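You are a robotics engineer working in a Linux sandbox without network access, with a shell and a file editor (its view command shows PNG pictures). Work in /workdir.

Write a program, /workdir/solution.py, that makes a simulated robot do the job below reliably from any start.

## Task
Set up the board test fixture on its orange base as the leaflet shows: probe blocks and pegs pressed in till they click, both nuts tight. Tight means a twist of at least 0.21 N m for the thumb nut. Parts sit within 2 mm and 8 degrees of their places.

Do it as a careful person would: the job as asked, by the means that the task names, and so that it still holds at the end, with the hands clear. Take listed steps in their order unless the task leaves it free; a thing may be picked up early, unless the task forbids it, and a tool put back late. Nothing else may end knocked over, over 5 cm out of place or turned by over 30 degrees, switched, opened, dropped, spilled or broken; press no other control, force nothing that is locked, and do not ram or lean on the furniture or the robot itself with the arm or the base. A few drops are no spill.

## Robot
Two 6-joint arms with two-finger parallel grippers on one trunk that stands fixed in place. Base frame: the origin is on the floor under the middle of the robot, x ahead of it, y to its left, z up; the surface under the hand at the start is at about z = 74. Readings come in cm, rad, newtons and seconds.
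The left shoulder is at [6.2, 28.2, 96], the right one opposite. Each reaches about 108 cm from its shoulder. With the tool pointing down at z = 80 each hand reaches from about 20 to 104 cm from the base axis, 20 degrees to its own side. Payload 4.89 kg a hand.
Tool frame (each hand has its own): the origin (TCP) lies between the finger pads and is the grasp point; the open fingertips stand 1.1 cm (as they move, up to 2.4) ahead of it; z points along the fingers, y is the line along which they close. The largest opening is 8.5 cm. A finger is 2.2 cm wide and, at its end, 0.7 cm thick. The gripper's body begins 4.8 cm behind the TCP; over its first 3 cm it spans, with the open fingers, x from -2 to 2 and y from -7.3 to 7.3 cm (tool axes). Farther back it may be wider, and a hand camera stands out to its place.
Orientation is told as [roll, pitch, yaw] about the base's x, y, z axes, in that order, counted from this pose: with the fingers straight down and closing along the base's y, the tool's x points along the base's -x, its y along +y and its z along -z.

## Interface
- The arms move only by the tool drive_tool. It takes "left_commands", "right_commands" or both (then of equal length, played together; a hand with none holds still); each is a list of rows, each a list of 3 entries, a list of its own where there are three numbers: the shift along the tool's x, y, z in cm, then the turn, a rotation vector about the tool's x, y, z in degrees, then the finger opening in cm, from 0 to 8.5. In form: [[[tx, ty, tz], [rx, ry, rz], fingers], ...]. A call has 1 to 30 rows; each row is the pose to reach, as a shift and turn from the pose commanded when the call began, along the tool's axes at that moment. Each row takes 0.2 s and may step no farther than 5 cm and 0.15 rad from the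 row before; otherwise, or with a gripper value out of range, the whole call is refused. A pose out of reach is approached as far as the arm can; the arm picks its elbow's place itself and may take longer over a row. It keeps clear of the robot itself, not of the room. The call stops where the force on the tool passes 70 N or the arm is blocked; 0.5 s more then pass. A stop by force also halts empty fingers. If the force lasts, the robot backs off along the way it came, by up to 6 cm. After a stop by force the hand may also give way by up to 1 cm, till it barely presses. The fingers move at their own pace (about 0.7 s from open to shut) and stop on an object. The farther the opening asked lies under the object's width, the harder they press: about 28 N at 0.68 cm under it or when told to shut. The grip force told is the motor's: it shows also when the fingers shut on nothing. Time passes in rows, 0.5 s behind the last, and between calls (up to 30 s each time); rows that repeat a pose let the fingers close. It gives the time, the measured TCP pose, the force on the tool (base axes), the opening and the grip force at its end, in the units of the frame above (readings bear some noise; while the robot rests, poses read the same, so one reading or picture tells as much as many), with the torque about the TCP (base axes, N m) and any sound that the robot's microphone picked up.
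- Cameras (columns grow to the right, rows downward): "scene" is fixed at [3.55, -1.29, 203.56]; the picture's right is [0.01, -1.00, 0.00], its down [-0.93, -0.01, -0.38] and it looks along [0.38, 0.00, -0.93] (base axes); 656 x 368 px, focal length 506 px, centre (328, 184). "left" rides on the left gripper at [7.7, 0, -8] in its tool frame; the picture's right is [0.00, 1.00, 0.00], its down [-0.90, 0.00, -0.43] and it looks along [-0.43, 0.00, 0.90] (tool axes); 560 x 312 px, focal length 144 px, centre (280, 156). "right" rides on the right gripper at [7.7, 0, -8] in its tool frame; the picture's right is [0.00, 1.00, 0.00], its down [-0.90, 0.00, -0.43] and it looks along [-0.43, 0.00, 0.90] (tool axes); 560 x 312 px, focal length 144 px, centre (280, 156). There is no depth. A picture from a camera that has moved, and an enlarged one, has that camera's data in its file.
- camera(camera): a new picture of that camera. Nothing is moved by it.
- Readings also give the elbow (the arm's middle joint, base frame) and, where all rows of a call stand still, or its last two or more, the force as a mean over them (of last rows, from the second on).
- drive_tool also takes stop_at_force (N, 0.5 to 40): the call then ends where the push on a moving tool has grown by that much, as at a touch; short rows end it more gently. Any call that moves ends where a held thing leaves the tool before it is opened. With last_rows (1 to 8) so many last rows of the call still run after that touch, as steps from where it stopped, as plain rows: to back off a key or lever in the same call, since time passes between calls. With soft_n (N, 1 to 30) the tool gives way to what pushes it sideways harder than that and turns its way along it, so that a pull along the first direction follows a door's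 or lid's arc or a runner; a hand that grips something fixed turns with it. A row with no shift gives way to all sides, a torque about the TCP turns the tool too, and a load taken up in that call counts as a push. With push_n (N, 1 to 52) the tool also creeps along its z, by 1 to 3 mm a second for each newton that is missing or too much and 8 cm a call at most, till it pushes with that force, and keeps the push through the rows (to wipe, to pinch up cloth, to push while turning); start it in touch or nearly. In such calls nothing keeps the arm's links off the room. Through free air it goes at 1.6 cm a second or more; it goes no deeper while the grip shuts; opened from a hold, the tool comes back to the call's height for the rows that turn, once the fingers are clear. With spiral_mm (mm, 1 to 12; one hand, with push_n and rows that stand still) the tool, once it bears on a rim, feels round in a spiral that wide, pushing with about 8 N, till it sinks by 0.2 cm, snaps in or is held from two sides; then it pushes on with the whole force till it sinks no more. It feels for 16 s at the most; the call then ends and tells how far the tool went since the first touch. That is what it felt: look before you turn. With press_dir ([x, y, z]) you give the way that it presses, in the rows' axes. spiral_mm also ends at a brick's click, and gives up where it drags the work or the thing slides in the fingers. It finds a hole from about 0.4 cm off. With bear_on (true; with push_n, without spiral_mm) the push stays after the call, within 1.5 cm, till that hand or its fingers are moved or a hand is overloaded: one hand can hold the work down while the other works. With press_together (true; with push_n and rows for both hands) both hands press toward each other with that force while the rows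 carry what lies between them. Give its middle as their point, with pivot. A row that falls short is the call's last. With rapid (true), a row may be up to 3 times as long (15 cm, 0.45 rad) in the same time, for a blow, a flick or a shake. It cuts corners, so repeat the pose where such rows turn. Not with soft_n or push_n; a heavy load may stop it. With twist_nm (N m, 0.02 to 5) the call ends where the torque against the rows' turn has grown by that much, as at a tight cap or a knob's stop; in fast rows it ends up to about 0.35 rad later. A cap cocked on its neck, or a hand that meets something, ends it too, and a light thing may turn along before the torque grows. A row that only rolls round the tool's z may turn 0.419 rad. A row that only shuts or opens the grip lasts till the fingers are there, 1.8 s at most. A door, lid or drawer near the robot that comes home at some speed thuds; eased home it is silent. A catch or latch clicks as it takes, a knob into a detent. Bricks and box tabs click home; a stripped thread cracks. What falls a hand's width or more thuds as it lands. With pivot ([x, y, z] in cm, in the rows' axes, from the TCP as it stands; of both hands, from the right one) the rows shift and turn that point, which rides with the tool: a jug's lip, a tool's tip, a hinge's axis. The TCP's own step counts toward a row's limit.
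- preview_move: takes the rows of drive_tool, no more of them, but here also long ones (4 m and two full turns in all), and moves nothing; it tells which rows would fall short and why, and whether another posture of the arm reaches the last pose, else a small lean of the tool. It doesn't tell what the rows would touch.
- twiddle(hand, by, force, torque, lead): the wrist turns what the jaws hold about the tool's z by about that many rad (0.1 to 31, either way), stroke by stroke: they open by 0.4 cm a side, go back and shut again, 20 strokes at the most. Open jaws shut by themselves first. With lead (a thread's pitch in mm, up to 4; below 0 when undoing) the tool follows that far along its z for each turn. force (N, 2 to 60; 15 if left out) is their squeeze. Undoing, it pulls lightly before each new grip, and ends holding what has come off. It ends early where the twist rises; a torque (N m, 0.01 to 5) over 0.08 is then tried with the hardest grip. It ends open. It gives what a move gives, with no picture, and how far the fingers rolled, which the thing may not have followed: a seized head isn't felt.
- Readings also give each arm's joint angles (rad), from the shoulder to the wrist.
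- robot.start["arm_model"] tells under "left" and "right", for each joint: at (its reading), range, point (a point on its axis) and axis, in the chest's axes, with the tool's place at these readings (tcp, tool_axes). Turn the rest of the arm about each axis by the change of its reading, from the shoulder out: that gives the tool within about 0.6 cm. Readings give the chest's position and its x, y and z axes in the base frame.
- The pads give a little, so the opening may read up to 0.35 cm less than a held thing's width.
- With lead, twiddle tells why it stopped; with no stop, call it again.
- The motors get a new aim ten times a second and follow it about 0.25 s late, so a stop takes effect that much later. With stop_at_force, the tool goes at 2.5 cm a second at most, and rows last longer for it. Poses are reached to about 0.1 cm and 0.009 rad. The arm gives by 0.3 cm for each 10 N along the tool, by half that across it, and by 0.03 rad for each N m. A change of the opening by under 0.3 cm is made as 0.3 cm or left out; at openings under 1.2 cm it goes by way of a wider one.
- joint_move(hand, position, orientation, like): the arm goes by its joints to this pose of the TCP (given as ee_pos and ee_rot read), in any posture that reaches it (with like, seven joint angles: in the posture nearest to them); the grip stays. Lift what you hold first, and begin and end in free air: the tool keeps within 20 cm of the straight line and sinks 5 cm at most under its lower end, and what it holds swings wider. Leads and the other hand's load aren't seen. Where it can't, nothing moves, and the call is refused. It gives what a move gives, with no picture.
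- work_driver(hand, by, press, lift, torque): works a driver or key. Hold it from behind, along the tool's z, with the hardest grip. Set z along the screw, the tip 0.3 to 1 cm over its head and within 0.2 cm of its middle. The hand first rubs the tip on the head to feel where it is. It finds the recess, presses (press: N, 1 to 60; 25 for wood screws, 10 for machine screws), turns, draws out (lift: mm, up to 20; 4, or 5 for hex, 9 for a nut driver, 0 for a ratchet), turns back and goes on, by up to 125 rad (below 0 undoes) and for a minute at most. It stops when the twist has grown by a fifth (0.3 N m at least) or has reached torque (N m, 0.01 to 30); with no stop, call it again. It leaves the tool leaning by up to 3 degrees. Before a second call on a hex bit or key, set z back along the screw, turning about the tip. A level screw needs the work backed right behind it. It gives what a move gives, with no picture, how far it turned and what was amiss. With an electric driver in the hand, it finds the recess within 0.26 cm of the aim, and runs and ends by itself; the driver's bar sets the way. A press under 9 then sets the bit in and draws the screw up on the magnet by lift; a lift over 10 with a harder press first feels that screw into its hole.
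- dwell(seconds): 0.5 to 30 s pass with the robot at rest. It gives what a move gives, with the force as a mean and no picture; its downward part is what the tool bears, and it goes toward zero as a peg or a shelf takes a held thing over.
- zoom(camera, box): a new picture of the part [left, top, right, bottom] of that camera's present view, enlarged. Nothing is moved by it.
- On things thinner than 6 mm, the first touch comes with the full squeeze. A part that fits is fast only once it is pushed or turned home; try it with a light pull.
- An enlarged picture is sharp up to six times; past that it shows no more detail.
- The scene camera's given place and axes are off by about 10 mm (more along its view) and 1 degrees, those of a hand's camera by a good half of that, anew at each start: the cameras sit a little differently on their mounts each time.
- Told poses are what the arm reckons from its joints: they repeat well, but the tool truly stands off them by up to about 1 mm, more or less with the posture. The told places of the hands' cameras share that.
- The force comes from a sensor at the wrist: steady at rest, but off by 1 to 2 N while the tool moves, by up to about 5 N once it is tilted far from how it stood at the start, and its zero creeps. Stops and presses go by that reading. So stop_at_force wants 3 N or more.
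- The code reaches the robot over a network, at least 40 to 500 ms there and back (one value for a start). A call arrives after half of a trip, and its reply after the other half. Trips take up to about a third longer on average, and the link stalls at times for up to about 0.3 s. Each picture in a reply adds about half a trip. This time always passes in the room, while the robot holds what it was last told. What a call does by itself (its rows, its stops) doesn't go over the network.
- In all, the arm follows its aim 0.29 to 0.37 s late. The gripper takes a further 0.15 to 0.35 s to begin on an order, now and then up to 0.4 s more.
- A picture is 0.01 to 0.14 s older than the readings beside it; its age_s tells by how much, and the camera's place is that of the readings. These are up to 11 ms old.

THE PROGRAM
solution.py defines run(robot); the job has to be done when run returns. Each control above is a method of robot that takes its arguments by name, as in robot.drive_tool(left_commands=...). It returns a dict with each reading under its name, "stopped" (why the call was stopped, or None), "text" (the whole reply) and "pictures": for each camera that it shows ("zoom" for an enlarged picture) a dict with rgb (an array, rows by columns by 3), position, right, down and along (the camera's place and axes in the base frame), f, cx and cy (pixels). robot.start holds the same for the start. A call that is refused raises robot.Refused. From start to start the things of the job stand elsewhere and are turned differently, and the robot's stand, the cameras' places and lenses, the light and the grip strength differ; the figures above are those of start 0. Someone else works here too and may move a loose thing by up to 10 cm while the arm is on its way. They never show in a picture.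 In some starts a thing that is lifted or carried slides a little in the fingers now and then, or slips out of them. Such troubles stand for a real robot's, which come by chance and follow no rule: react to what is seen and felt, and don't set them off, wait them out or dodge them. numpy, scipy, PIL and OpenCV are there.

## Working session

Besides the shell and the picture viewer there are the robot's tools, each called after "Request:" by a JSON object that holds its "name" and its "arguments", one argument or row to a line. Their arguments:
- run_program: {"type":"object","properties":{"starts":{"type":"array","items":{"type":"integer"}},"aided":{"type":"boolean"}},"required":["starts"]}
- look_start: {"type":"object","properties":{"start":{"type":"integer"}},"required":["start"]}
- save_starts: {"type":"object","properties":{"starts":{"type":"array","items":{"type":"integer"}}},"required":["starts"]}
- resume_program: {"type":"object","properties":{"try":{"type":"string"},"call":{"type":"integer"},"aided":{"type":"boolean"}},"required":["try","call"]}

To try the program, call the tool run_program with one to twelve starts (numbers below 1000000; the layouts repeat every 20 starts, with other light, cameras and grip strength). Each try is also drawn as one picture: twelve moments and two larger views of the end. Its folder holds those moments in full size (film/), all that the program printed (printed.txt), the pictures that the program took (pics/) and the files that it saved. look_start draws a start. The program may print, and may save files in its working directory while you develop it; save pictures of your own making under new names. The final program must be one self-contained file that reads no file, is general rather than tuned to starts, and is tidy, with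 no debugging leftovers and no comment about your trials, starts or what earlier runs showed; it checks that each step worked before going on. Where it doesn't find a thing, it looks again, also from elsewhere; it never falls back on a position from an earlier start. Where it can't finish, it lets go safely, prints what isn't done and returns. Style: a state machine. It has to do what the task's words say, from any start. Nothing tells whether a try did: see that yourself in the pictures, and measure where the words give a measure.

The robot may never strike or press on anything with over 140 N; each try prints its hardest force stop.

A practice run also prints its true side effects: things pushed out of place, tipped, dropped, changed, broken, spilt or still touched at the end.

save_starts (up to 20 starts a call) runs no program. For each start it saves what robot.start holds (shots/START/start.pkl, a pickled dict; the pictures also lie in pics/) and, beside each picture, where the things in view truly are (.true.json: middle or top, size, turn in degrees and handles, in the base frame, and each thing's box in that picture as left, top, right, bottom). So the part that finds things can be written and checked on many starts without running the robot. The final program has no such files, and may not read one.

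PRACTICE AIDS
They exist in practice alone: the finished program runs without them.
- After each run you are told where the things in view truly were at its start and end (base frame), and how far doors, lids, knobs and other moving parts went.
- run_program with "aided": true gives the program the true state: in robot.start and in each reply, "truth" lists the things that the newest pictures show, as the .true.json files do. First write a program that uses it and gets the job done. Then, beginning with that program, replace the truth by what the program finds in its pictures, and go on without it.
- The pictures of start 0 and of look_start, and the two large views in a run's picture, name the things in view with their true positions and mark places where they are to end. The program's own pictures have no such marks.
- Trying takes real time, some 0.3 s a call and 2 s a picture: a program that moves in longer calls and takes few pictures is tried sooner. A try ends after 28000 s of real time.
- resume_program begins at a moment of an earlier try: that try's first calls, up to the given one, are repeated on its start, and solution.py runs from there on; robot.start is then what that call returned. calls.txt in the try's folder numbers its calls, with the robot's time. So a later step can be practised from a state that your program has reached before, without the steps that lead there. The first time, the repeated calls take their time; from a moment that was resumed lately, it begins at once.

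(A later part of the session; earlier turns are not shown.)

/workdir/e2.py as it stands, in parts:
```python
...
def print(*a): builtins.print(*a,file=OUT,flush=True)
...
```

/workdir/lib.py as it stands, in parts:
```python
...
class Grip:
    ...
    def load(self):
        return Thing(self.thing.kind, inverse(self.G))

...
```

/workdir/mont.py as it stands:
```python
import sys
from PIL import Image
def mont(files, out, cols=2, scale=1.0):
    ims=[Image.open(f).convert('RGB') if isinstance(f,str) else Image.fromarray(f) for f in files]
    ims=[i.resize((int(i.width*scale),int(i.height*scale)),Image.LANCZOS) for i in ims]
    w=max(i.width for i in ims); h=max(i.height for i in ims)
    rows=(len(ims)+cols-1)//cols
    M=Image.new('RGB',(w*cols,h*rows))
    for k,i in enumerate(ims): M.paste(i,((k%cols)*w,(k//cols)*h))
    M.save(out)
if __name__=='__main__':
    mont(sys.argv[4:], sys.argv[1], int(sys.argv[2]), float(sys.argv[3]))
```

```bash
cd /workdir && grep -v '^      #' runs/019_start0/log.txt | grep -v '^        ' | cut -c1-150 | sed -n 150,260p
```

```text
== carry [post 11] t=690 cpu=60 call=349
    follow_base: True [63.77 -2.02 77.2 ] yaw -90.8 tilt 0.0
== seat [post 11] t=696 cpu=60 call=352
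== check [post 11] t=704 cpu=60 call=357
    misfit: 0.1146052482924996 post [65.87 -8.   77.15] yaw -90.8 tilt 0.0 score 0.81
== choose [board 12] t=704 cpu=60 call=358
    plan: True right board at [ 69.55 -24.65  76.5 ] tilt 0 w 1.8 open 3.0 cost 0.28 final True [63.77 -2.02 79.8 ]
== locate [board 12] t=704 cpu=61 call=358
    refit: True board [ 69.47 -24.66  75.95] yaw 157.8 tilt 14.3 score 0.86
    plan: True right board at [ 69.6  -24.6   76.49] tilt 0 w 1.8 open 3.0 cost 0.06 final True [63.77 -2.02 79.8 ]
    refit: True board [ 69.4  -24.61  75.93] yaw 157.8 tilt 14.2 score 0.76
== pick [board 12] t=716 cpu=61 call=363
== carry [board 12] t=726 cpu=61 call=369
    follow_base: True [63.75 -1.83 77.2 ] yaw -90.4 tilt 0.0
== seat [board 12] t=733 cpu=61 call=372
== check [board 12] t=741 cpu=61 call=377
    misfit: 0.14594126149459685 board [63.77 -1.94 79.9 ] yaw -91.0 tilt 0.0 score 0.49
== choose [sleeve 13] t=741 cpu=61 call=378
    plan: True right sleeve at [ 43.46 -24.12  76.6 ] tilt 0 w 1.8 open 3.0 cost 0.16 final True [63.81  7.37 82.4 ]
== locate [sleeve 13] t=741 cpu=63 call=378
    refit: True sleeve [ 43.43 -24.04  79.17] yaw 8.7 tilt 0.0 score 0.81
    plan: True right sleeve at [ 43.43 -24.04  76.57] tilt 0 w 1.8 open 3.0 cost 0.06 final True [63.81  7.37 82.4 ]
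    refit: True sleeve [ 43.44 -24.04  79.1 ] yaw 18.7 tilt 0.0 score 0.68
== pick [sleeve 13] t=747 cpu=63 call=382
== carry [sleeve 13] t=758 cpu=63 call=389
    follow_base: True [63.79 -2.06 77.2 ] yaw -90.7 tilt 0.0
== seat [sleeve 13] t=763 cpu=63 call=392
== check [sleeve 13] t=781 cpu=63 call=398
    misfit: 0.2065985768062488 sleeve [63.71  7.19 82.43] yaw -90.7 tilt 0.0 score 0.38
    misfit: 0.05372689444603515 sleeve [63.71  7.16 82.47] yaw -90.7 tilt 0.0 score 0.37
== choose [sleeve 14] t=783 cpu=64 call=401
    plan: True right sleeve at [77.51 -6.3  76.6 ] tilt 0 w 1.8 open 3.0 cost 0.37 final True [ 63.67 -11.26  82.4 ]
== locate [sleeve 14] t=783 cpu=64 call=401
    refit: True sleeve [77.46 -6.27 79.19] yaw 6.4 tilt 0.0 score 0.82
    plan: True right sleeve at [77.46 -6.27 76.59] tilt 0 w 1.8 open 3.0 cost 0.07 final True [ 63.67 -11.26  82.4 ]
    refit: True sleeve [77.48 -6.25 79.3 ] yaw 8.0 tilt 0.0 score 0.65
== pick [sleeve 14] t=788 cpu=65 call=405
== carry [sleeve 14] t=798 cpu=65 call=412
    follow_base: True [63.79 -1.88 77.2 ] yaw -90.6 tilt 0.0
== seat [sleeve 14] t=803 cpu=65 call=415
== check [sleeve 14] t=821 cpu=65 call=422
    misfit: 0.12807314574073084 sleeve [ 63.76 -11.19  82.45] yaw -90.6 tilt 0.0 score 0.38
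== choose [bridge 15] t=821 cpu=65 call=423
    plan: True right bridge at [44.9  -2.27 76.3 ] tilt 0 w 5.2 open 7.4 cost 0.13 final True [63.79 -1.88 83.4 ]
== locate [bridge 15] t=821 cpu=65 call=423
    refit: True bridge [44.95 -2.21 76.75] yaw 92.6 tilt 0.0 score 0.90
    plan: True right bridge at [44.95 -2.21 76.25] tilt 0 w 5.2 open 7.4 cost 0.07 final True [63.79 -1.88 83.4 ]
    refit: True bridge [44.97 -2.2  76.77] yaw 92.5 tilt 0.0 score 0.86
== pick [bridge 15] t=826 cpu=65 call=427
== carry [bridge 15] t=836 cpu=65 call=434
    follow_base: True [63.8  -2.13 77.2 ] yaw -90.7 tilt 0.0
== seat [bridge 15] t=840 cpu=66 call=437
== check [bridge 15] t=862 cpu=66 call=446
    misfit: 0.1408659877651205 bridge [63.77 -2.02 83.48] yaw -90.4 tilt 0.0 score 0.85
== choose [nut 16] t=862 cpu=66 call=447
    plan: True right nut at [ 53.68 -14.48  74.7 ] tilt 0 w 2.8 open 4.0 cost 0.11 final True [63.92  7.07 85.4 ]
== locate [nut 16] t=862 cpu=66 call=447
    refit: True nut [ 53.77 -14.51  75.41] yaw 4.5 tilt 0.0 score 0.78
    plan: True right nut at [ 53.77 -14.51  74.71] tilt 0 w 2.8 open 4.0 cost 0.07 final True [63.92  7.07 85.4 ]
    refit: True nut [ 53.73 -14.53  75.57] yaw -8.4 tilt 0.0 score 0.63
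== pick [nut 16] t=868 cpu=67 call=451
== carry [nut 16] t=877 cpu=67 call=457
    follow_base: True [63.74 -2.06 77.2 ] yaw -91.0 tilt 0.0
== seat [nut 16] t=882 cpu=67 call=460
== tighten [nut 16] t=904 cpu=67 call=468
    twist_taken: 0.110
    twist_taken: 0.103
    twist_taken: 0.152
    twist_taken: 0.140
    twist_taken: 0.138
    twist_taken: 0.142
== check [nut 16] t=1457 cpu=68 call=655
    misfit: 0.2229115638043783 nut [63.74  7.28 84.75] yaw -91.0 tilt 0.0 score 0.71
    misfit: 0.2034495955977262 nut [63.68  7.16 84.9 ] yaw -91.0 tilt 0.0 score 0.67
!! The nut isn't home yet.
== survey [nut 16] t=1459 cpu=68 call=658
    follow_base: False [63.74 -2.06 77.2 ] yaw -91.0 tilt 0.0
    take_stock: 
== choose [nut 16] t=1473 cpu=77 call=677
    plan: True right nut at [63.67  7.33 84.18] tilt 0 w 2.8 open 3.6 cost 2.20 final True [63.63  7.29 85.4 ]
== locate [nut 16] t=1473 cpu=77 call=677
    refit: True nut [63.75  7.23 84.9 ] yaw -8.2 tilt 0.0 score 0.74
    plan: True right nut at [63.75  7.23 84.2 ] tilt 0 w 2.8 open 4.0 cost 1.46 final True [63.63  7.29 85.4 ]
    refit: True nut [63.78  7.25 84.8 ] yaw -12.8 tilt 0.0 score 0.69
== pick [nut 16] t=1490 cpu=78 call=682
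== carry [nut 16] t=1498 cpu=78 call=688
!! carry: the right arm was stopped: stopped in row 3 (right hand): the held thing left the tool; the commanded pose is now the measured one
== recover [nut 16] t=1500 cpu=78 call=689
== survey [nut 16] t=1504 cpu=78 call=692
    follow_base: True [63.7 -1.8 77.2] yaw -90.2 tilt 0.0
    take_stock: 
== choose [nut 16] t=1520 cpu=86 call=711
    plan: True left nut at [63.73  7.44 84.18] tilt 0 w 2.8 open 3.6 cost 2.16 final True [63.74  7.4  85.4 ]
== locate [nut 16] t=1520 cpu=86 call=711
    refit: True nut [63.5   7.53 84.94] yaw -13.5 tilt 0.0 score 0.77
    plan: True left nut at [63.5   7.53 84.24] tilt 0 w 2.8 open 4.0 cost 1.28 final True [63.74  7.4  85.4 ]
    refit: True nut [63.55  7.46 84.89] yaw -12.2 tilt 0.0 score 0.68
== pick [nut 16] t=1536 cpu=87 call=716
== carry [nut 16] t=1544 cpu=87 call=722
!! carry: the left arm was stopped: stopped in row 3 (left hand): the held thing left the tool; the commanded pose is now the measured one
== recover [nut 16] t=1546 cpu=87 call=723
== survey [nut 16] t=1550 cpu=87 call=726
    follow_base: False [63.7 -1.8 77.2] yaw -90.2 tilt 0.0
    take_stock: 
== choose [nut 16] t=1565 cpu=97 call=745
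    plan: True right nut at [63.41  7.63 84.18] tilt 0 w 2.8 open 3.6 cost 2.21 final True [63.4   7.48 85.4 ]
== locate [nut 16] t=1565 cpu=97 call=745
    refit: True nut [63.53  7.53 84.89] yaw -0.9 tilt 0.0 score 0.77
    plan: True right nut at [63.53  7.53 84.19] tilt 0 w 2.8 open 3.6 cost 2.07 final True [63.4   7.48 85.4 ]
    refit: True nut [63.55  7.56 84.77] yaw 2.9 tilt 0.0 score 0.68
== pick [nut 16] t=1582 cpu=98 call=750
```

```bash
cd /workdir && awk '/#(4[7-9]|[5-9][0-9]|10[0-3]) /' runs/019_start0/log.txt | cut -c7-250; grep -A22 -m1 take_stock runs/019_start0/log.txt
```

```text
#47 pic 26 right
#48 drive_tool 12  t=80 r p=[ 38.12 -50.1  103.99] F=[-0.6 -0.4  1.2] Mz=0.01 w=8.52 g=0 
#49 drive_tool 15  t=84 l p=[51.59 18.56 91.13] F=[-0.4 -0.2 -0.1] Mz=0.02 w=8.52 g=0 
#50 pic 27 left
#51 drive_tool 5  t=86 l p=[58.56 15.98 84.14] F=[-0.2  0.2  0.3] Mz=0.01 w=3.20 g=0 
#52 pic 28 left
#53 drive_tool 1  t=88 l p=[58.46 15.98 83.83] F=[-0.3 -0.1  0.5] Mz=0.02 w=3.20 g=0 
#54 drive_tool 7 {'stop_at_force': 8} t=90 l p=[58.48 15.98 80.74] F=[ 0.2 -0.4 -0.1] Mz=0.02 w=3.20 g=0 
#55 drive_tool 1  t=91 l p=[58.48 15.98 80.74] F=[ 0.1 -1.  -0.2] Mz=0.02 w=3.20 g=0 
#56 drive_tool 1  t=92 l p=[58.48 15.97 80.76] F=[ 0.  -0.3  0.6] Mz=0.02 w=2.41 g=28 
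#57 drive_tool 5  t=94 l p=[58.47 15.95 82.39] F=[-0.4 -0.4 -0.2] Mz=-0.01 w=2.41 g=28 
#58 drive_tool 8  t=97 l p=[58.83 -0.12 92.51] F=[-0.1 -0.3  0. ] Mz=0.01 w=2.41 g=28 
#59 pic 29 left
#60 drive_tool 6  t=99 l p=[64.58  1.24 81.63] F=[-0.1  0.   0.1] Mz=0.03 w=2.41 g=28 
#61 drive_tool 1  t=100 l p=[64.64  1.3  81.44] F=[ 0.3 -1.   0.4] Mz=0.02 w=2.41 g=27 
#62 drive_tool 12 {'stop_at_force': 7} t=103 l p=[64.56  1.27 80.59] F=[ 0.3 -0.9 -1.2] Mz=0.01 w=2.41 g=28 stopped in row 10 (left hand): force; 
#63 drive_tool 2 {'push_n': 8, 'spiral_mm': 4} t=111 l p=[64.5   1.32 80.38] F=[-0.3 -1.1  0.4] Mz=0.02 w=2.41 g=28 the left tool went since the first touch: [-0.12, 0.06, -0.37]|stopped in row 2 (left hand): it sank and bears again, or is held
#64 drive_tool 4 {'stop_at_force': 7} t=113 l p=[64.5   1.32 80.38] F=[-0.5 -0.6  0.6] Mz=0.02 w=2.41 g=28 stopped in row 4 (left hand): force; 
#65 drive_tool 9 {'stop_at_force': 22} t=115 l p=[64.52  1.31 79.97] F=[-0.8  1.5 14.2] Mz=0.01 w=2.41 g=28 heard: snap
#66 drive_tool 1  t=116 l p=[64.53  1.31 79.97] F=[ 0.6 -0.4  0.6] Mz=0.01 w=2.41 g=28 
#67 drive_tool 1  t=118 l p=[64.53  1.31 79.97] F=[ 0.  -0.3  0.4] Mz=0.02 w=3.28 g=0 
#68 drive_tool 3  t=119 l p=[64.43  1.34 83.58] F=[ 0.2 -0.4  0.2] Mz=0.00 w=3.28 g=0 
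#69 pic 30 left
#70 drive_tool 7  t=122 l p=[60.77 18.51 91.16] F=[ 0.2 -0.5 -0.1] Mz=0.02 w=3.28 g=0 
#71 pic 31 left
#72 drive_tool 5  t=124 l p=[67.72 15.98 84.16] F=[-0.5 -0.5  0.3] Mz=0.01 w=3.28 g=0 
#73 pic 32 left
#74 drive_tool 1  t=125 l p=[67.62 15.98 83.95] F=[-0.2 -0.3  0.6] Mz=0.01 w=3.28 g=0 
#75 drive_tool 7 {'stop_at_force': 8} t=127 l p=[67.63 15.98 80.87] F=[-0.6  0.   0.4] Mz=0.02 w=3.28 g=0 
#76 drive_tool 1  t=128 l p=[67.63 15.98 80.87] F=[-0.7 -0.1  0.1] Mz=0.02 w=3.28 g=0 
#77 drive_tool 1  t=130 l p=[67.63 15.98 80.87] F=[-0.6  0.2  0.2] Mz=0.01 w=2.41 g=28 
#78 drive_tool 5  t=132 l p=[67.63 15.96 82.47] F=[-0.1  0.  -0.4] Mz=0.00 w=2.41 g=28 
#79 drive_tool 8  t=134 l p=[68.79 -0.36 92.45] F=[-0.4  0.1 -0.1] Mz=0.00 w=2.41 g=28 
#80 pic 33 left
#81 drive_tool 6  t=136 l p=[63.03 -0.78 81.69] F=[-0.4 -0.3  0.1] Mz=0.02 w=2.41 g=28 
#82 drive_tool 1  t=138 l p=[63.05 -0.77 81.48] F=[-0.2 -0.2  0.2] Mz=0.01 w=2.41 g=28 
#83 drive_tool 1  t=139 l p=[62.95 -0.79 81.47] F=[0.1 0.  0.1] Mz=0.00 w=2.41 g=28 
#84 drive_tool 12 {'stop_at_force': 7} t=141 l p=[62.95 -0.83 80.78] F=[-0.2 -3.1  1.3] Mz=0.00 w=2.41 g=28 stopped in row 9 (left hand): force; 
#85 drive_tool 2 {'push_n': 8, 'spiral_mm': 4} t=149 l p=[62.95 -0.98 80.47] F=[-0.5 -0.2  1. ] Mz=0.01 w=2.41 g=28 the left tool went since the first touch: [0.01, -0.14, -0.25]|stopped in row 2 (left hand): it sank and bears again, or is held
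#86 drive_tool 5 {'stop_at_force': 7} t=150 l p=[62.96 -0.98 80.48] F=[-0.1 -0.3  0.8] Mz=0.02 w=2.41 g=28 stopped in row 5 (left hand): force; 
#87 drive_tool 2 {'push_n': 8, 'spiral_mm': 4} t=156 l p=[62.84 -0.96 80.47] F=[ 1.7 -0.8  1.1] Mz=0.00 w=2.41 g=28 the left tool went since the first touch: [-0.11, 0.03, -0.02]|stopped in row 2 (left hand): it sank and bears again, or is held
#88 drive_tool 5 {'stop_at_force': 7} t=158 l p=[62.84 -0.97 80.47] F=[ 0.6 -0.6  1. ] Mz=0.01 w=2.41 g=28 stopped in row 5 (left hand): force; 
#89 drive_tool 2 {'push_n': 8, 'spiral_mm': 4} t=165 l p=[62.87 -0.88 80.47] F=[-0.2 -0.9  1.3] Mz=0.01 w=2.41 g=28 the left tool went since the first touch: [0.01, 0.08, -0.03]|stopped in row 2 (left hand): it sank and bears again, or is held 
#90 dwell 0 {'seconds': 1.0} t=166 l p=[62.87 -0.88 80.47] F=[-0.2 -0.2  0.9] Mz=0.00 w=2.41 g=28 
#91 drive_tool 3  t=168 l p=[62.85 -0.89 93.14] F=[ 0.2 -0.2  0. ] Mz=0.00 w=2.41 g=28 
#92 drive_tool 3  t=169 l p=[58.78  0.03 92.46] F=[ 0.  -0.6  0.1] Mz=0.02 w=2.41 g=27 
#93 pic 34 left
#94 drive_tool 5  t=171 l p=[63.02 -0.91 81.7 ] F=[-0.6  0.3  0.6] Mz=0.01 w=2.41 g=28 
#95 drive_tool 1  t=172 l p=[62.92 -0.92 81.42] F=[-0.2 -0.1  0.3] Mz=0.02 w=2.41 g=28 
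#96 drive_tool 1  t=173 l p=[62.92 -0.92 81.42] F=[-0.3  0.2 -0.3] Mz=0.02 w=2.41 g=28 
#97 drive_tool 1  t=174 l p=[63.04 -0.94 81.44] F=[-0.6  0.4  0.2] Mz=0.01 w=2.41 g=28 
#98 drive_tool 12 {'stop_at_force': 7} t=177 l p=[62.98 -0.88 80.87] F=[-0.6  0.   1.3] Mz=0.01 w=2.41 g=28 stopped in row 9 (left hand): force; 
#99 drive_tool 2 {'push_n': 8, 'spiral_mm': 4} t=183 l p=[63.   -0.88 80.51] F=[-1.3  0.8  1.3] Mz=0.00 w=2.41 g=28 the left tool went since the first touch: [0.02, 0.0, -0.34]|stopped in row 2 (left hand): it sank and bears again, or is held f
#100 drive_tool 5 {'stop_at_force': 7} t=184 l p=[63.   -0.88 80.52] F=[0.1 0.  0.8] Mz=-0.01 w=2.41 g=28 stopped in row 4 (left hand): force; 
#101 drive_tool 2 {'push_n': 8, 'spiral_mm': 4} t=191 l p=[62.9  -0.91 80.48] F=[ 1.7 -0.6  0.6] Mz=0.01 w=2.41 g=27 the left tool went since the first touch: [-0.1, -0.01, -0.05]|stopped in row 2 (left hand): it sank and bears again, or is hel
#102 drive_tool 5 {'stop_at_force': 7} t=193 l p=[62.91 -0.91 80.48] F=[ 0.5 -0.3  0.8] Mz=0.02 w=2.41 g=28 stopped in row 5 (left hand): force; 
#103 drive_tool 2 {'push_n': 8, 'spiral_mm': 4} t=200 l p=[62.91 -0.92 80.05] F=[ 0.  -0.4  1.3] Mz=0.00 w=2.41 g=28 the left tool went since the first touch: [0.02, -0.02, -0.41]|heard: snap|stopped in row 2 (left hand): it sank and bears agai
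    take_stock: 
        tray [60.94 20.52 77.9 ] yaw -0.6 tilt 0.0 0.59
        bridge [44.99 -2.3  76.8 ] yaw 93.3 tilt 0.0 0.68
        plate [ 53.2  -24.57  74.8 ] yaw -0.7 tilt 0.0 0.57
        board [56.88 43.04 84.4 ] yaw -174.4 tilt 57.4 0.66
        sleeve [77.37 -6.42 79.2 ] yaw 3.4 tilt 0.0 0.68
        nut [ 43.36 -32.02  75.4 ] yaw -11.3 tilt 0.0 0.66
        nut [ 53.74 -14.42  75.4 ] yaw 3.0 tilt 0.0 0.64
        sleeve [ 43.51 -24.07  79.2 ] yaw 3.4 tilt 0.0 0.57
        peg [74.79 14.12 74.87] yaw -35.3 tilt 83.0 0.57
        yellow block [67.78 15.92 77.9 ] yaw 89.6 tilt 0.0 0.52
        peg [48.25 14.08 74.87] yaw 112.8 tilt 83.0 0.51
        blue block [53.96 16.09 77.9 ] yaw 89.3 tilt 0.0 0.50
        green block [63.16 15.99 77.9 ] yaw 89.4 tilt 0.0 0.50
        peg [77.35 21.01 74.87] yaw -154.9 tilt 83.0 0.49
        red block [58.57 16.04 77.9 ] yaw 89.3 tilt 0.0 0.46
        peg [52.27  7.44 74.87] yaw 60.7 tilt 83.0 0.45
        post [67.84 20.46 77.9 ] yaw 89.4 tilt 0.0 0.44
        post [93.33 55.69 74.65] yaw 46.8 tilt 90.0 0.43
        post [63.26 20.56 77.9 ] yaw 89.4 tilt 0.0 0.43
        post [53.99 20.63 77.9 ] yaw 89.4 tilt 0.0 0.40
== choose [red block 4] t=57 cpu=22 call=47
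    plan: True left red block at [58.57 16.04 78.65] tilt 0 w 2.4 open 3.2 cost 2.05 final True [64.69  1.37 77.2 ]
```

```bash
cd /workdir && awk '/#(45[1-9]|4[6-9][0-9]|5[0-2][0-9]) /' runs/019_start0/log.txt | grep -v dwell | cut -c7-260; cat x7.py | head -60
```

```text
#451 pic 110 right
#452 drive_tool 2  t=870 r p=[ 53.84 -14.53  79.84] F=[-0.4 -0.2  0.8] Mz=0.01 w=4.04 g=0 
#453 drive_tool 1  t=870 r p=[ 53.7  -14.53  79.85] F=[-0.2  0.1  1.1] Mz=0.01 w=4.04 g=0 
#454 drive_tool 7 {'stop_at_force': 8} t=873 r p=[ 53.75 -14.53  76.76] F=[-0.1  0.3  0.7] Mz=0.02 w=4.04 g=0 
#455 drive_tool 1  t=874 r p=[ 53.74 -14.53  76.75] F=[-0.1  0.5  0.9] Mz=0.02 w=4.04 g=0 
#456 drive_tool 1  t=875 r p=[ 53.74 -14.53  76.76] F=[-0.4  0.3  1.1] Mz=0.03 w=2.72 g=28 
#457 drive_tool 5  t=877 r p=[ 53.72 -14.54  78.36] F=[ 0.1 -0.3 -0.7] Mz=-0.01 w=2.72 g=28 
#458 drive_tool 9  t=880 r p=[59.43  1.02 92.41] F=[-0.1  0.2  0.5] Mz=0.00 w=2.72 g=28 
#459 pic 111 right
#460 drive_tool 4  t=882 r p=[63.94  7.17 88.59] F=[-0.2 -0.2  0.1] Mz=0.00 w=2.72 g=28 
#461 drive_tool 1  t=882 r p=[63.92  7.13 88.4 ] F=[ 0.  -0.2  0.2] Mz=0.01 w=2.72 g=27 
#462 drive_tool 15 {'stop_at_force': 7} t=885 r p=[63.92  7.13 87.98] F=[0.2 0.  1. ] Mz=0.00 w=2.72 g=28 stopped in row 8 (right hand): force; 
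#463 drive_tool 2 {'push_n': 5, 'spiral_mm': 4} t=890 r p=[63.66  7.12 86.92] F=[0.7 0.  1.8] Mz=0.00 w=2.72 g=28 the right tool went since the first touch: [-0.25, 0.01, -1.05]|stopped in row 2 (right hand): it sank and bears again, or is held from two 
#464 drive_tool 3 {'stop_at_force': 7} t=891 r p=[63.66  7.12 86.92] F=[0.  0.2 1.9] Mz=0.00 w=2.72 g=28 stopped in row 3 (right hand): force; 
#465 drive_tool 2 {'push_n': 5, 'spiral_mm': 4} t=896 r p=[63.65  7.11 86.91] F=[0.7 0.8 1.2] Mz=0.01 w=2.68 g=28 the right tool went since the first touch: [-0.01, -0.01, -0.01]|stopped in row 2 (right hand): it sank and bears again, or is held from two
#466 drive_tool 3 {'stop_at_force': 7} t=898 r p=[63.65  7.11 86.91] F=[-0.9 -0.7  7.2] Mz=0.01 w=2.68 g=27 
#467 drive_tool 2 {'push_n': 5, 'spiral_mm': 4} t=903 r p=[63.64  7.08 86.89] F=[-0.3  1.3  1.2] Mz=-0.02 w=2.68 g=28 the right tool went since the first touch: [-0.01, -0.03, -0.01]|stopped in row 2 (right hand): it sank and bears again, or is held from
#468 drive_tool 3 {'stop_at_force': 7} t=904 r p=[63.64  7.08 86.89] F=[-1.7 -0.6  7.4] Mz=-0.03 w=2.68 g=28 
#469 twiddle 0 {'hand': 'right', 'by': 12.0, 'lead': 1.0, 'torque': 0.3} t=948 r p=[63.67  7.23 86.7 ] F=[-0.3 -0.1  0.8] Mz=-0.01 w=4.12 g=0 fingers rolled: 12.008|strokes: 5
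#470 drive_tool 19  t=953 r p=[63.7   7.   86.73] F=[-0.1 -0.3  0.6] Mz=-0.01 w=4.16 g=0 
#471 drive_tool 1  t=954 r p=[63.67  7.12 86.75] F=[-0.1 -0.1  1.1] Mz=0.01 w=4.12 g=0 
#472 twiddle 0 {'hand': 'right', 'by': 12.0, 'lead': 1.0, 'torque': 0.3} t=998 r p=[63.68  7.21 86.61] F=[ 0.3 -0.2  0.5] Mz=-0.02 w=4.12 g=0 fingers rolled: 12.008|strokes: 5
#473 drive_tool 19  t=1002 r p=[63.61  7.07 86.57] F=[0.5 0.  0.4] Mz=0.01 w=4.12 g=0 
#474 twiddle 0 {'hand': 'right', 'by': 12.0, 'lead': 1.0, 'torque': 0.3} t=1047 r p=[63.67  7.22 86.39] F=[-0.1  0.   0.5] Mz=0.01 w=4.12 g=0 fingers rolled: 12.008|strokes: 5
#475 drive_tool 19  t=1051 r p=[63.63  7.11 86.45] F=[0.  0.1 0.9] Mz=0.01 w=4.16 g=0 
#476 twiddle 0 {'hand': 'right', 'by': 4.0, 'lead': 1.0, 'torque': 0.3} t=1070 r p=[63.69  7.23 86.36] F=[0.7 0.1 0. ] Mz=0.01 w=4.16 g=0 fingers rolled: 2.182|strokes: 3|stopped: the twist at the wrist rose to the torque asked for
#477 drive_tool 11  t=1073 r p=[63.65  7.05 86.36] F=[ 0.5 -0.1  0.6] Mz=0.00 w=4.16 g=0 
#482 drive_tool 1  t=1079 r p=[63.63  7.07 86.36] F=[0.6 0.2 0.5] Mz=-0.01 w=2.76 g=28 
#483 drive_tool 8  t=1081 r p=[63.61  7.08 86.35] F=[0.5 0.3 0.5] Mz=0.22 w=2.79 g=27 
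#488 drive_tool 8  t=1088 r p=[63.6   7.09 86.35] F=[-2.6 -0.5  1.1] Mz=0.14 w=2.79 g=28 
#493 drive_tool 8  t=1095 r p=[63.6   7.1  86.33] F=[-0.4  0.   0.6] Mz=0.08 w=2.76 g=28 
#498 drive_tool 8  t=1102 r p=[63.6   7.12 86.33] F=[-0.1  2.8  0.7] Mz=0.11 w=2.72 g=28 
#503 drive_tool 1  t=1108 r p=[63.61  7.1  86.33] F=[0.2 0.2 0.5] Mz=0.01 w=4.04 g=0 
#504 drive_tool 1  t=1109 r p=[63.61  7.09 86.31] F=[ 0.2 -0.5  0.8] Mz=0.00 w=4.04 g=0 
#505 twiddle 0 {'hand': 'right', 'by': 4.0, 'lead': 1.0, 'torque': 0.3} t=1142 r p=[63.68  7.17 86.29] F=[0.4 0.4 0.5] Mz=-0.02 w=4.16 g=0 fingers rolled: 3.997|strokes: 5
#506 drive_tool 19  t=1146 r p=[63.68  7.1  86.31] F=[0.5 0.2 0.8] Mz=-0.01 w=4.16 g=0 
#507 drive_tool 4  t=1148 r p=[63.68  7.09 86.32] F=[0.5 0.  0.4] Mz=0.01 w=4.20 g=0 
#512 drive_tool 1  t=1155 r p=[63.65  7.1  86.33] F=[-2.3  0.6  1.6] Mz=0.03 w=2.76 g=28 
#513 drive_tool 8  t=1157 r p=[63.61  7.08 86.33] F=[ 0.7 -0.1  0.7] Mz=0.25 w=2.79 g=28 
#518 drive_tool 8  t=1164 r p=[63.61  7.1  86.32] F=[-2.9  0.2  0.7] Mz=0.19 w=2.79 g=28 
#523 drive_tool 8  t=1171 r p=[63.61  7.11 86.3 ] F=[-4.3  1.8  0.7] Mz=0.03 w=2.76 g=28 
#528 drive_tool 8  t=1178 r p=[63.59  7.1  86.29] F=[-4.7  2.2  0.7] Mz=0.02 w=2.72 g=28 
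def go(robot):
    L,R,base=arms(robot)
    a=R
    BR=base@pose((0,0,6.2))
    for tq in (0.3,0.36,0.44,0.55,0.7,0.9):
        a.settle(pose((63.6,-11.18,85.9),hand_turn(0)))
        r=robot.twiddle(hand='right',by=1.0,lead=1.0,torque=tq); a.note(r); a.aim=a.T; a.opening=a.width; st(a,f'twiddle {tq}'); say(a.reply['right_ee_rot'])
        a.go(pose((63.6,-11.18,94),hand_turn(0)))
        v=keep('tw',a.look(basepts(BR)),a)
        n,sh=fit([v],BRIDGE,BR,ON_LEVEL,reaches=(1,0.6,0.4,0.25,0.12,0.06)); say(P(n),sh)
        if abs(yaw_of(n)-yaw_of(BR))>0.1 or 'crack' in r['text']: break
```

```bash
cd /workdir && cat > sh.py <<'EOF'
import sys,pickle,glob,numpy as np,cv2
from mont import mont
run=sorted(glob.glob(f'runs/{int(sys.argv[1]):03d}_*'))[0] if sys.argv[1].isdigit() else sys.argv[1]
LOG=pickle.load(open(run+'/log.pkl','rb'))
cols=int(sys.argv[2]); sc=float(sys.argv[3])
sel=sys.argv[4:]
ims=[]
for k,d in enumerate(LOG):
    if not sel or str(k) in sel or d['name'] in sel or any('-' in s and s[0].isdigit() and int(s.split('-')[0])<=k<=int(s.split('-')[1]) for s in sel):
        im=np.ascontiguousarray(d['rgb'] if 'rgb' in d else cv2.imdecode(d['jpg'],1)).copy(); cv2.putText(im,f"{k} {d['name']}",(3,14),0,0.55,(255,255,0),1); ims.append(im)
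print(len(LOG),len(ims)); mont(ims,'v/a.png',cols,sc)
EOF
python sh.py 19 4 0.7 0-30
```

```text
157 31
```

View /workdir/v/a.png

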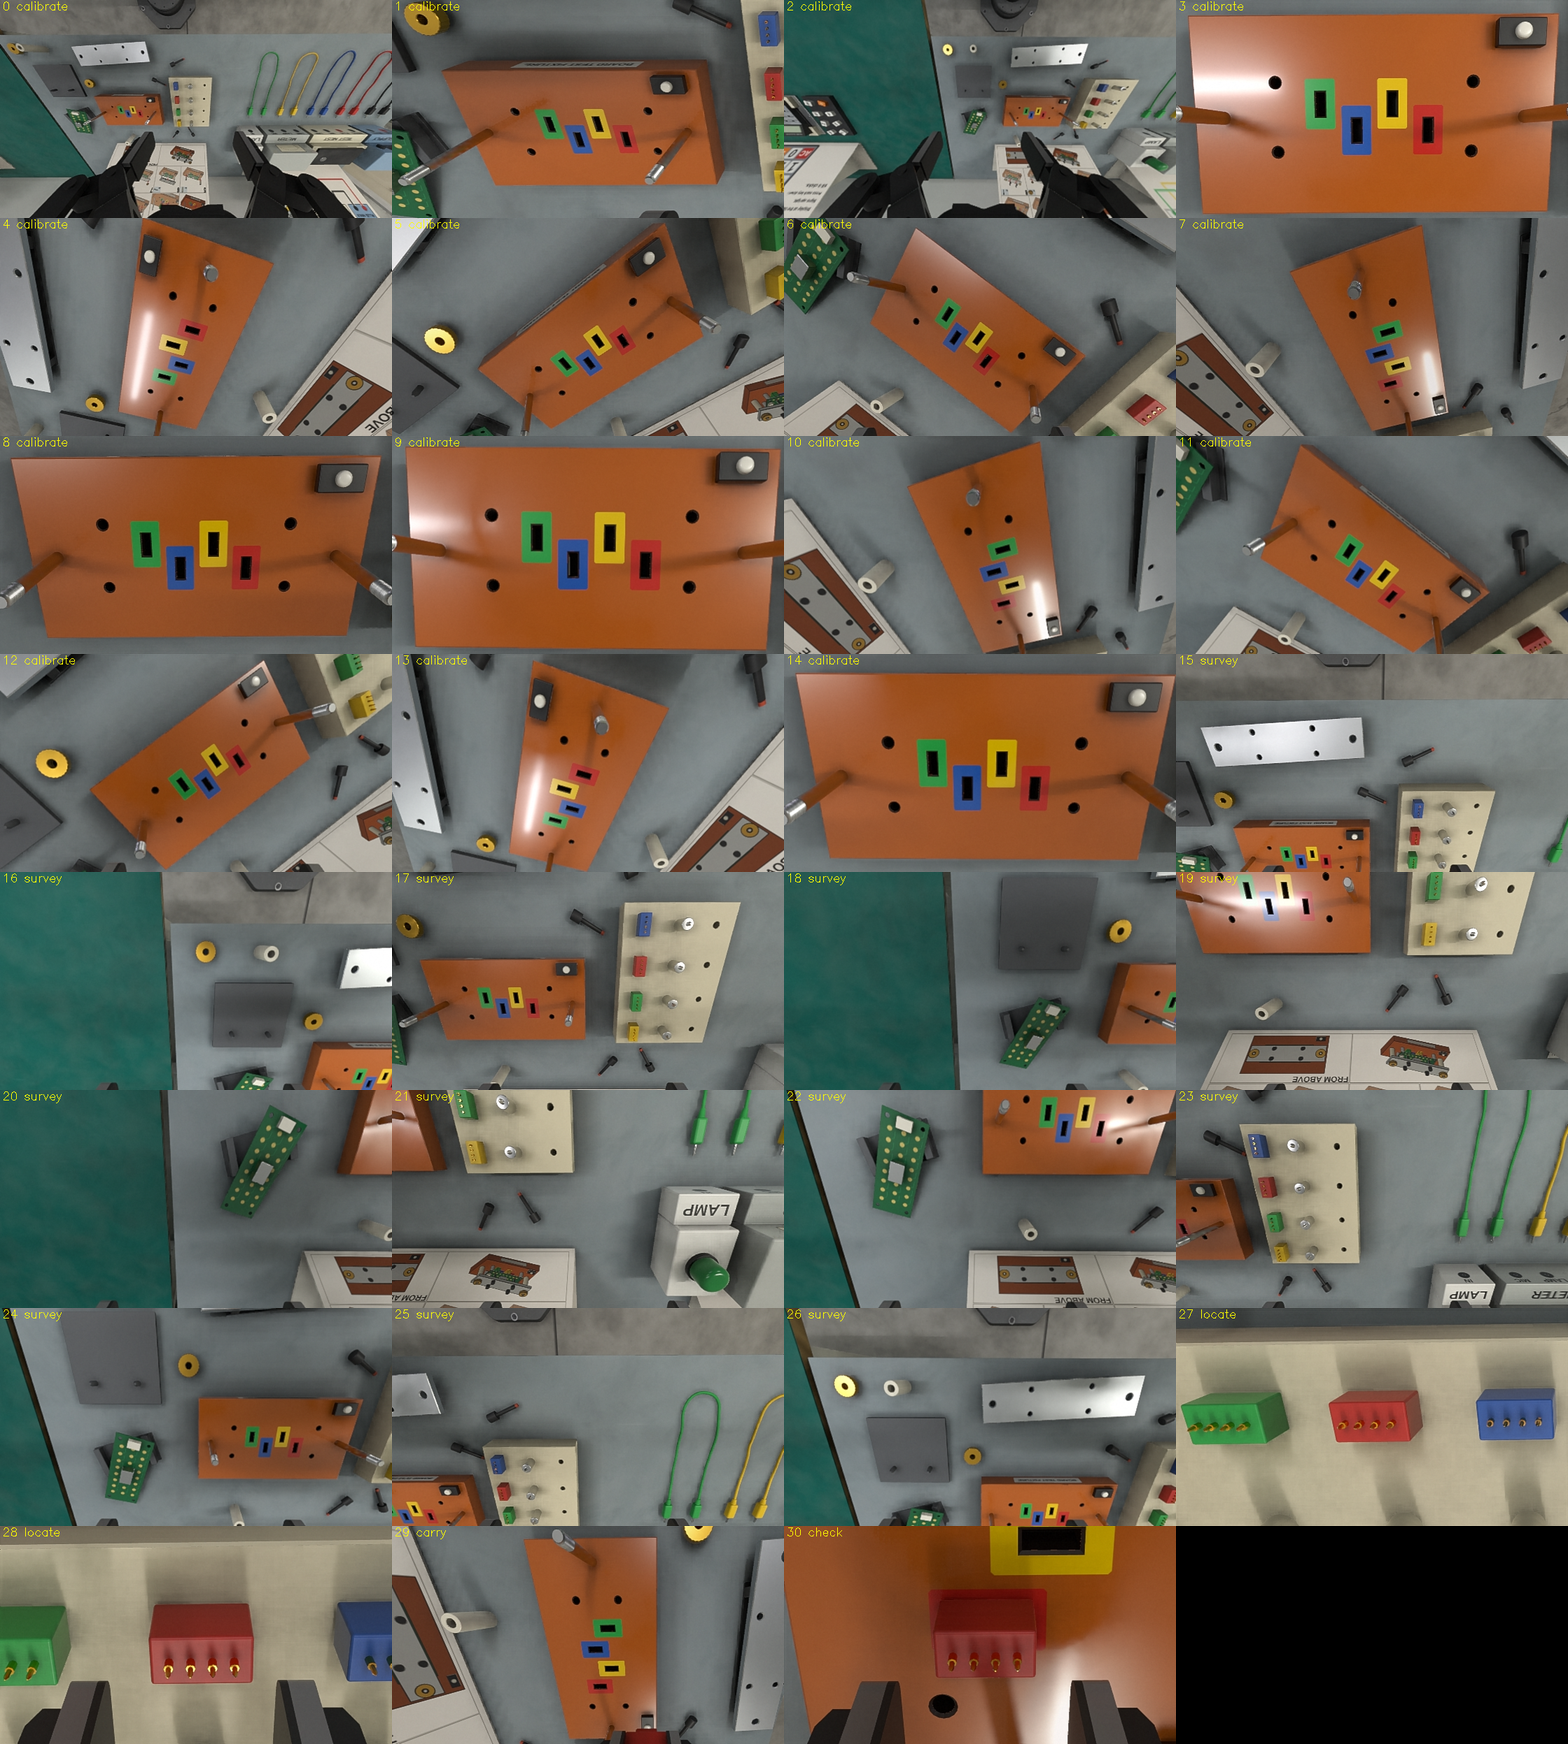

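```bash
cd /workdir && cat e2.py | head -70; cat data.py; awk '/#(47[7-9]|48[0-9]|49[0-9]|50[0-3]) /' runs/019_start0/log.txt | cut -c7-160
```

```text
import pickle
import builtins
OUT=open("log.txt","w")
def print(*a): builtins.print(*a,file=OUT,flush=True)
LOG=[]
def keep(name,v,arm):
    LOG.append(dict(name=name,side=arm.side,rgb=v.rgb,told=v.told,f=v.f,centre=v.centre,tool=v.tool,width=arm.width))
    return v
def run(robot):
    L,R=Arm(robot,'left'),Arm(robot,'right')
    down=hand_turn(0)
    go_together({L:pose((54,22,103),down),R:pose((54,-22,103),down)})
    base=None
    for arm in (L,R):
        v=keep('first',arm.look(),arm)
        for p in colour_spots(v,'orange',TABLE_Z+BASE_HEIGHT,120,450):
            z=keep('firstzoom',arm.look(around(p,11)),arm)
            T=find_base(z,TABLE_Z)
            print(arm.side,p.round(1),None if T is None else T[:3,3].round(2))
            if T is not None: base=T
    bx,by=base[:2,3]
    for arm,other in ((L,R),(R,L)):
        park=pose((50,by+other.inward*-38,103),down)
        views=[]
        for k,(yaw,lean) in enumerate([(0,(0,0.3)),(1.3,(0.2,0)),(0.6,(0,-0.25)),(-0.6,(0.3,0)),(-1.3,(-0.25,0)),(0,(0,0))]):
            T=arm.viewpoint(base[:3,3],hand_turn(yaw*arm.inward,(lean[0]*arm.inward,lean[1])),25)
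            print(T[:3,3].round(1),arm.posture(T) is not None)
            while arm.posture(T) is None: T=shifted(T,(-1,0,0))
            if k==0: go_together({arm:T,other:park})
            else: arm.go(T)
            views.append(keep('cal',arm.look(carry(base,[(x,y,0) for x,y in corners(11.5,6.5)])),arm))
        b=calibrate(views,base)
        print('CAL',arm.side,arm.mount[:3,3].round(2),arm.lens.offset[:3,3].round(3),turn_vector(arm.lens.offset[:3,:3]).round(4),None if b is None else (b[:3,3].round(3),np.degrees(yaw_of(b)).round(2)))
        if b is not None: base=b
    for dx,dy in ((-22,-10),(-9,-10),(4,-10),(4,10),(-9,10),(-22,10)):
        goals={}
        for arm in (L,R):
            T=pose((bx+dx+7.7,by+dy-21*arm.inward,99),down)
            while arm.posture(T) is None: T=shifted(T,(-1,0,0))
            goals[arm]=T
        go_together(goals)
        for arm in (L,R):
            keep('survey',arm.look(carry(arm.camera_at(arm.T),[(-0.95,-0.8,1),(0.95,0.25,1)])),arm)
            if dx>-10: keep('wide',arm.look(),arm)
    pickle.dump((LOG,{a.side:a.lens.offset for a in (L,R)},base),open('log.pkl','wb'))
import pickle,json,numpy as np,cv2
from lib import *
from mont import mont
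np.set_printoptions(precision=2,suppress=True,linewidth=170)
def mk(d,lens):
    T=d['told']; v=View(dict(rgb=d['rgb'],position=T[:3,3],right=T[:3,0],down=T[:3,1],along=T[:3,2],f=d['f'],cx=d['centre'][0],cy=d['centre'][1]),lens[d['side']])
    v.tool=d['tool']; v.screens=moved(hand_solids(d['width']),d['tool']); v.name=d['name']; v.side=d['side']; return v
def load(s):
    LOG,off,base=pickle.load(open(f'data/s{s}.pkl','rb'))
    lens={k:Lens() for k in off}
    for k in off: lens[k].offset=off[k]
    return [mk(d,lens) for d in LOG],base
def truth(s): return json.load(open(f'shots/{s}/pics/000_scene.true.json'))['things']
def draw(v,items=(),sc=1,txt=None):
    im=cv2.resize(np.ascontiguousarray(v.rgb),None,fx=sc,fy=sc,interpolation=cv2.INTER_CUBIC)
    for sh,T in items:
        P,_=v.outline(sh,T)
        for u in v.project(P): cv2.circle(im,(int(u[0]*sc),int(u[1]*sc)),0 if sc<2 else 1,(255,0,255),-1)
    cv2.putText(im,txt or getattr(v,'name',''),(3,12),0,0.45,(255,255,0),1)
    return im
#477 drive_tool 11  t=1073 r p=[63.65  7.05 86.36] F=[ 0.5 -0.1  0.6] Mz=0.00 w=4.16 g=0 
#478 dwell 0 {'seconds': 0.5} t=1074 r p=[63.65  7.07 86.35] F=[ 0.5 -0.1  0.3] Mz=0.00 w=4.16 g=0 
#479 dwell 0 {'seconds': 0.5} t=1075 r p=[63.65  7.07 86.35] F=[ 0.3 -0.1  0.3] Mz=-0.02 w=4.16 g=0 
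#480 dwell 0 {'seconds': 0.5} t=1076 r p=[63.65  7.07 86.35] F=[0.  0.  0.4] Mz=-0.01 w=4.16 g=0 
#481 dwell 0 {'seconds': 0.5} t=1077 r p=[63.65  7.07 86.35] F=[ 0.5 -0.1  0.1] Mz=-0.01 w=4.16 g=0 
#482 drive_tool 1  t=1079 r p=[63.63  7.07 86.36] F=[0.6 0.2 0.5] Mz=-0.01 w=2.76 g=28 
#483 drive_tool 8  t=1081 r p=[63.61  7.08 86.35] F=[0.5 0.3 0.5] Mz=0.22 w=2.79 g=27 
#484 dwell 0 {'seconds': 0.5} t=1082 r p=[63.61  7.08 86.35] F=[-0.9  0.   1.3] Mz=0.14 w=2.79 g=28 
#485 dwell 0 {'seconds': 0.5} t=1084 r p=[63.61  7.08 86.35] F=[-1.1  0.2  1.4] Mz=0.09 w=2.79 g=28 
#486 dwell 0 {'seconds': 0.5} t=1085 r p=[63.61  7.08 86.35] F=[-1.3  0.4  1.8] Mz=0.11 w=2.79 g=27 
#487 dwell 0 {'seconds': 0.5} t=1086 r p=[63.61  7.08 86.35] F=[-1.2  0.   1.3] Mz=0.06 w=2.79 g=28 
#488 drive_tool 8  t=1088 r p=[63.6   7.09 86.35] F=[-2.6 -0.5  1.1] Mz=0.14 w=2.79 g=28 
#489 dwell 0 {'seconds': 0.5} t=1089 r p=[63.6   7.09 86.35] F=[-3.6 -0.3  1.3] Mz=0.12 w=2.79 g=28 
#490 dwell 0 {'seconds': 0.5} t=1090 r p=[63.6   7.09 86.35] F=[-2.  -0.7  0.4] Mz=0.06 w=2.79 g=27 
#491 dwell 0 {'seconds': 0.5} t=1092 r p=[63.61  7.09 86.35] F=[-4.7 -0.1  2. ] Mz=0.08 w=2.79 g=28 
#492 dwell 0 {'seconds': 0.5} t=1093 r p=[63.61  7.09 86.34] F=[-4.8 -0.4  1.6] Mz=0.05 w=2.79 g=28 
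#493 drive_tool 8  t=1095 r p=[63.6   7.1  86.33] F=[-0.4  0.   0.6] Mz=0.08 w=2.76 g=28 
#494 dwell 0 {'seconds': 0.5} t=1096 r p=[63.6   7.1  86.33] F=[-0.6 -0.2  1. ] Mz=0.00 w=2.76 g=28 
#495 dwell 0 {'seconds': 0.5} t=1097 r p=[63.6   7.1  86.33] F=[ 0.2 -0.3  0.9] Mz=-0.06 w=2.76 g=28 
#496 dwell 0 {'seconds': 0.5} t=1098 r p=[63.6   7.1  86.32] F=[1.4 0.1 0.7] Mz=-0.08 w=2.76 g=28 
#497 dwell 0 {'seconds': 0.5} t=1100 r p=[63.6   7.1  86.32] F=[0.2 0.2 0.9] Mz=-0.08 w=2.76 g=28 
#498 drive_tool 8  t=1102 r p=[63.6   7.12 86.33] F=[-0.1  2.8  0.7] Mz=0.11 w=2.72 g=28 
#499 dwell 0 {'seconds': 0.5} t=1103 r p=[63.6   7.12 86.33] F=[0.5 3.2 0.7] Mz=0.06 w=2.72 g=28 
#500 dwell 0 {'seconds': 0.5} t=1104 r p=[63.6   7.11 86.33] F=[-1.2  3.3  1.3] Mz=0.08 w=2.72 g=28 
#501 dwell 0 {'seconds': 0.5} t=1105 r p=[63.6   7.11 86.33] F=[0.5 2.8 0.6] Mz=0.00 w=2.72 g=28 
#502 dwell 0 {'seconds': 0.5} t=1106 r p=[63.6   7.11 86.33] F=[1.1 3.  0.7] Mz=0.02 w=2.72 g=28 
#503 drive_tool 1  t=1108 r p=[63.61  7.1  86.33] F=[0.2 0.2 0.5] Mz=0.01 w=4.04 g=0 
```

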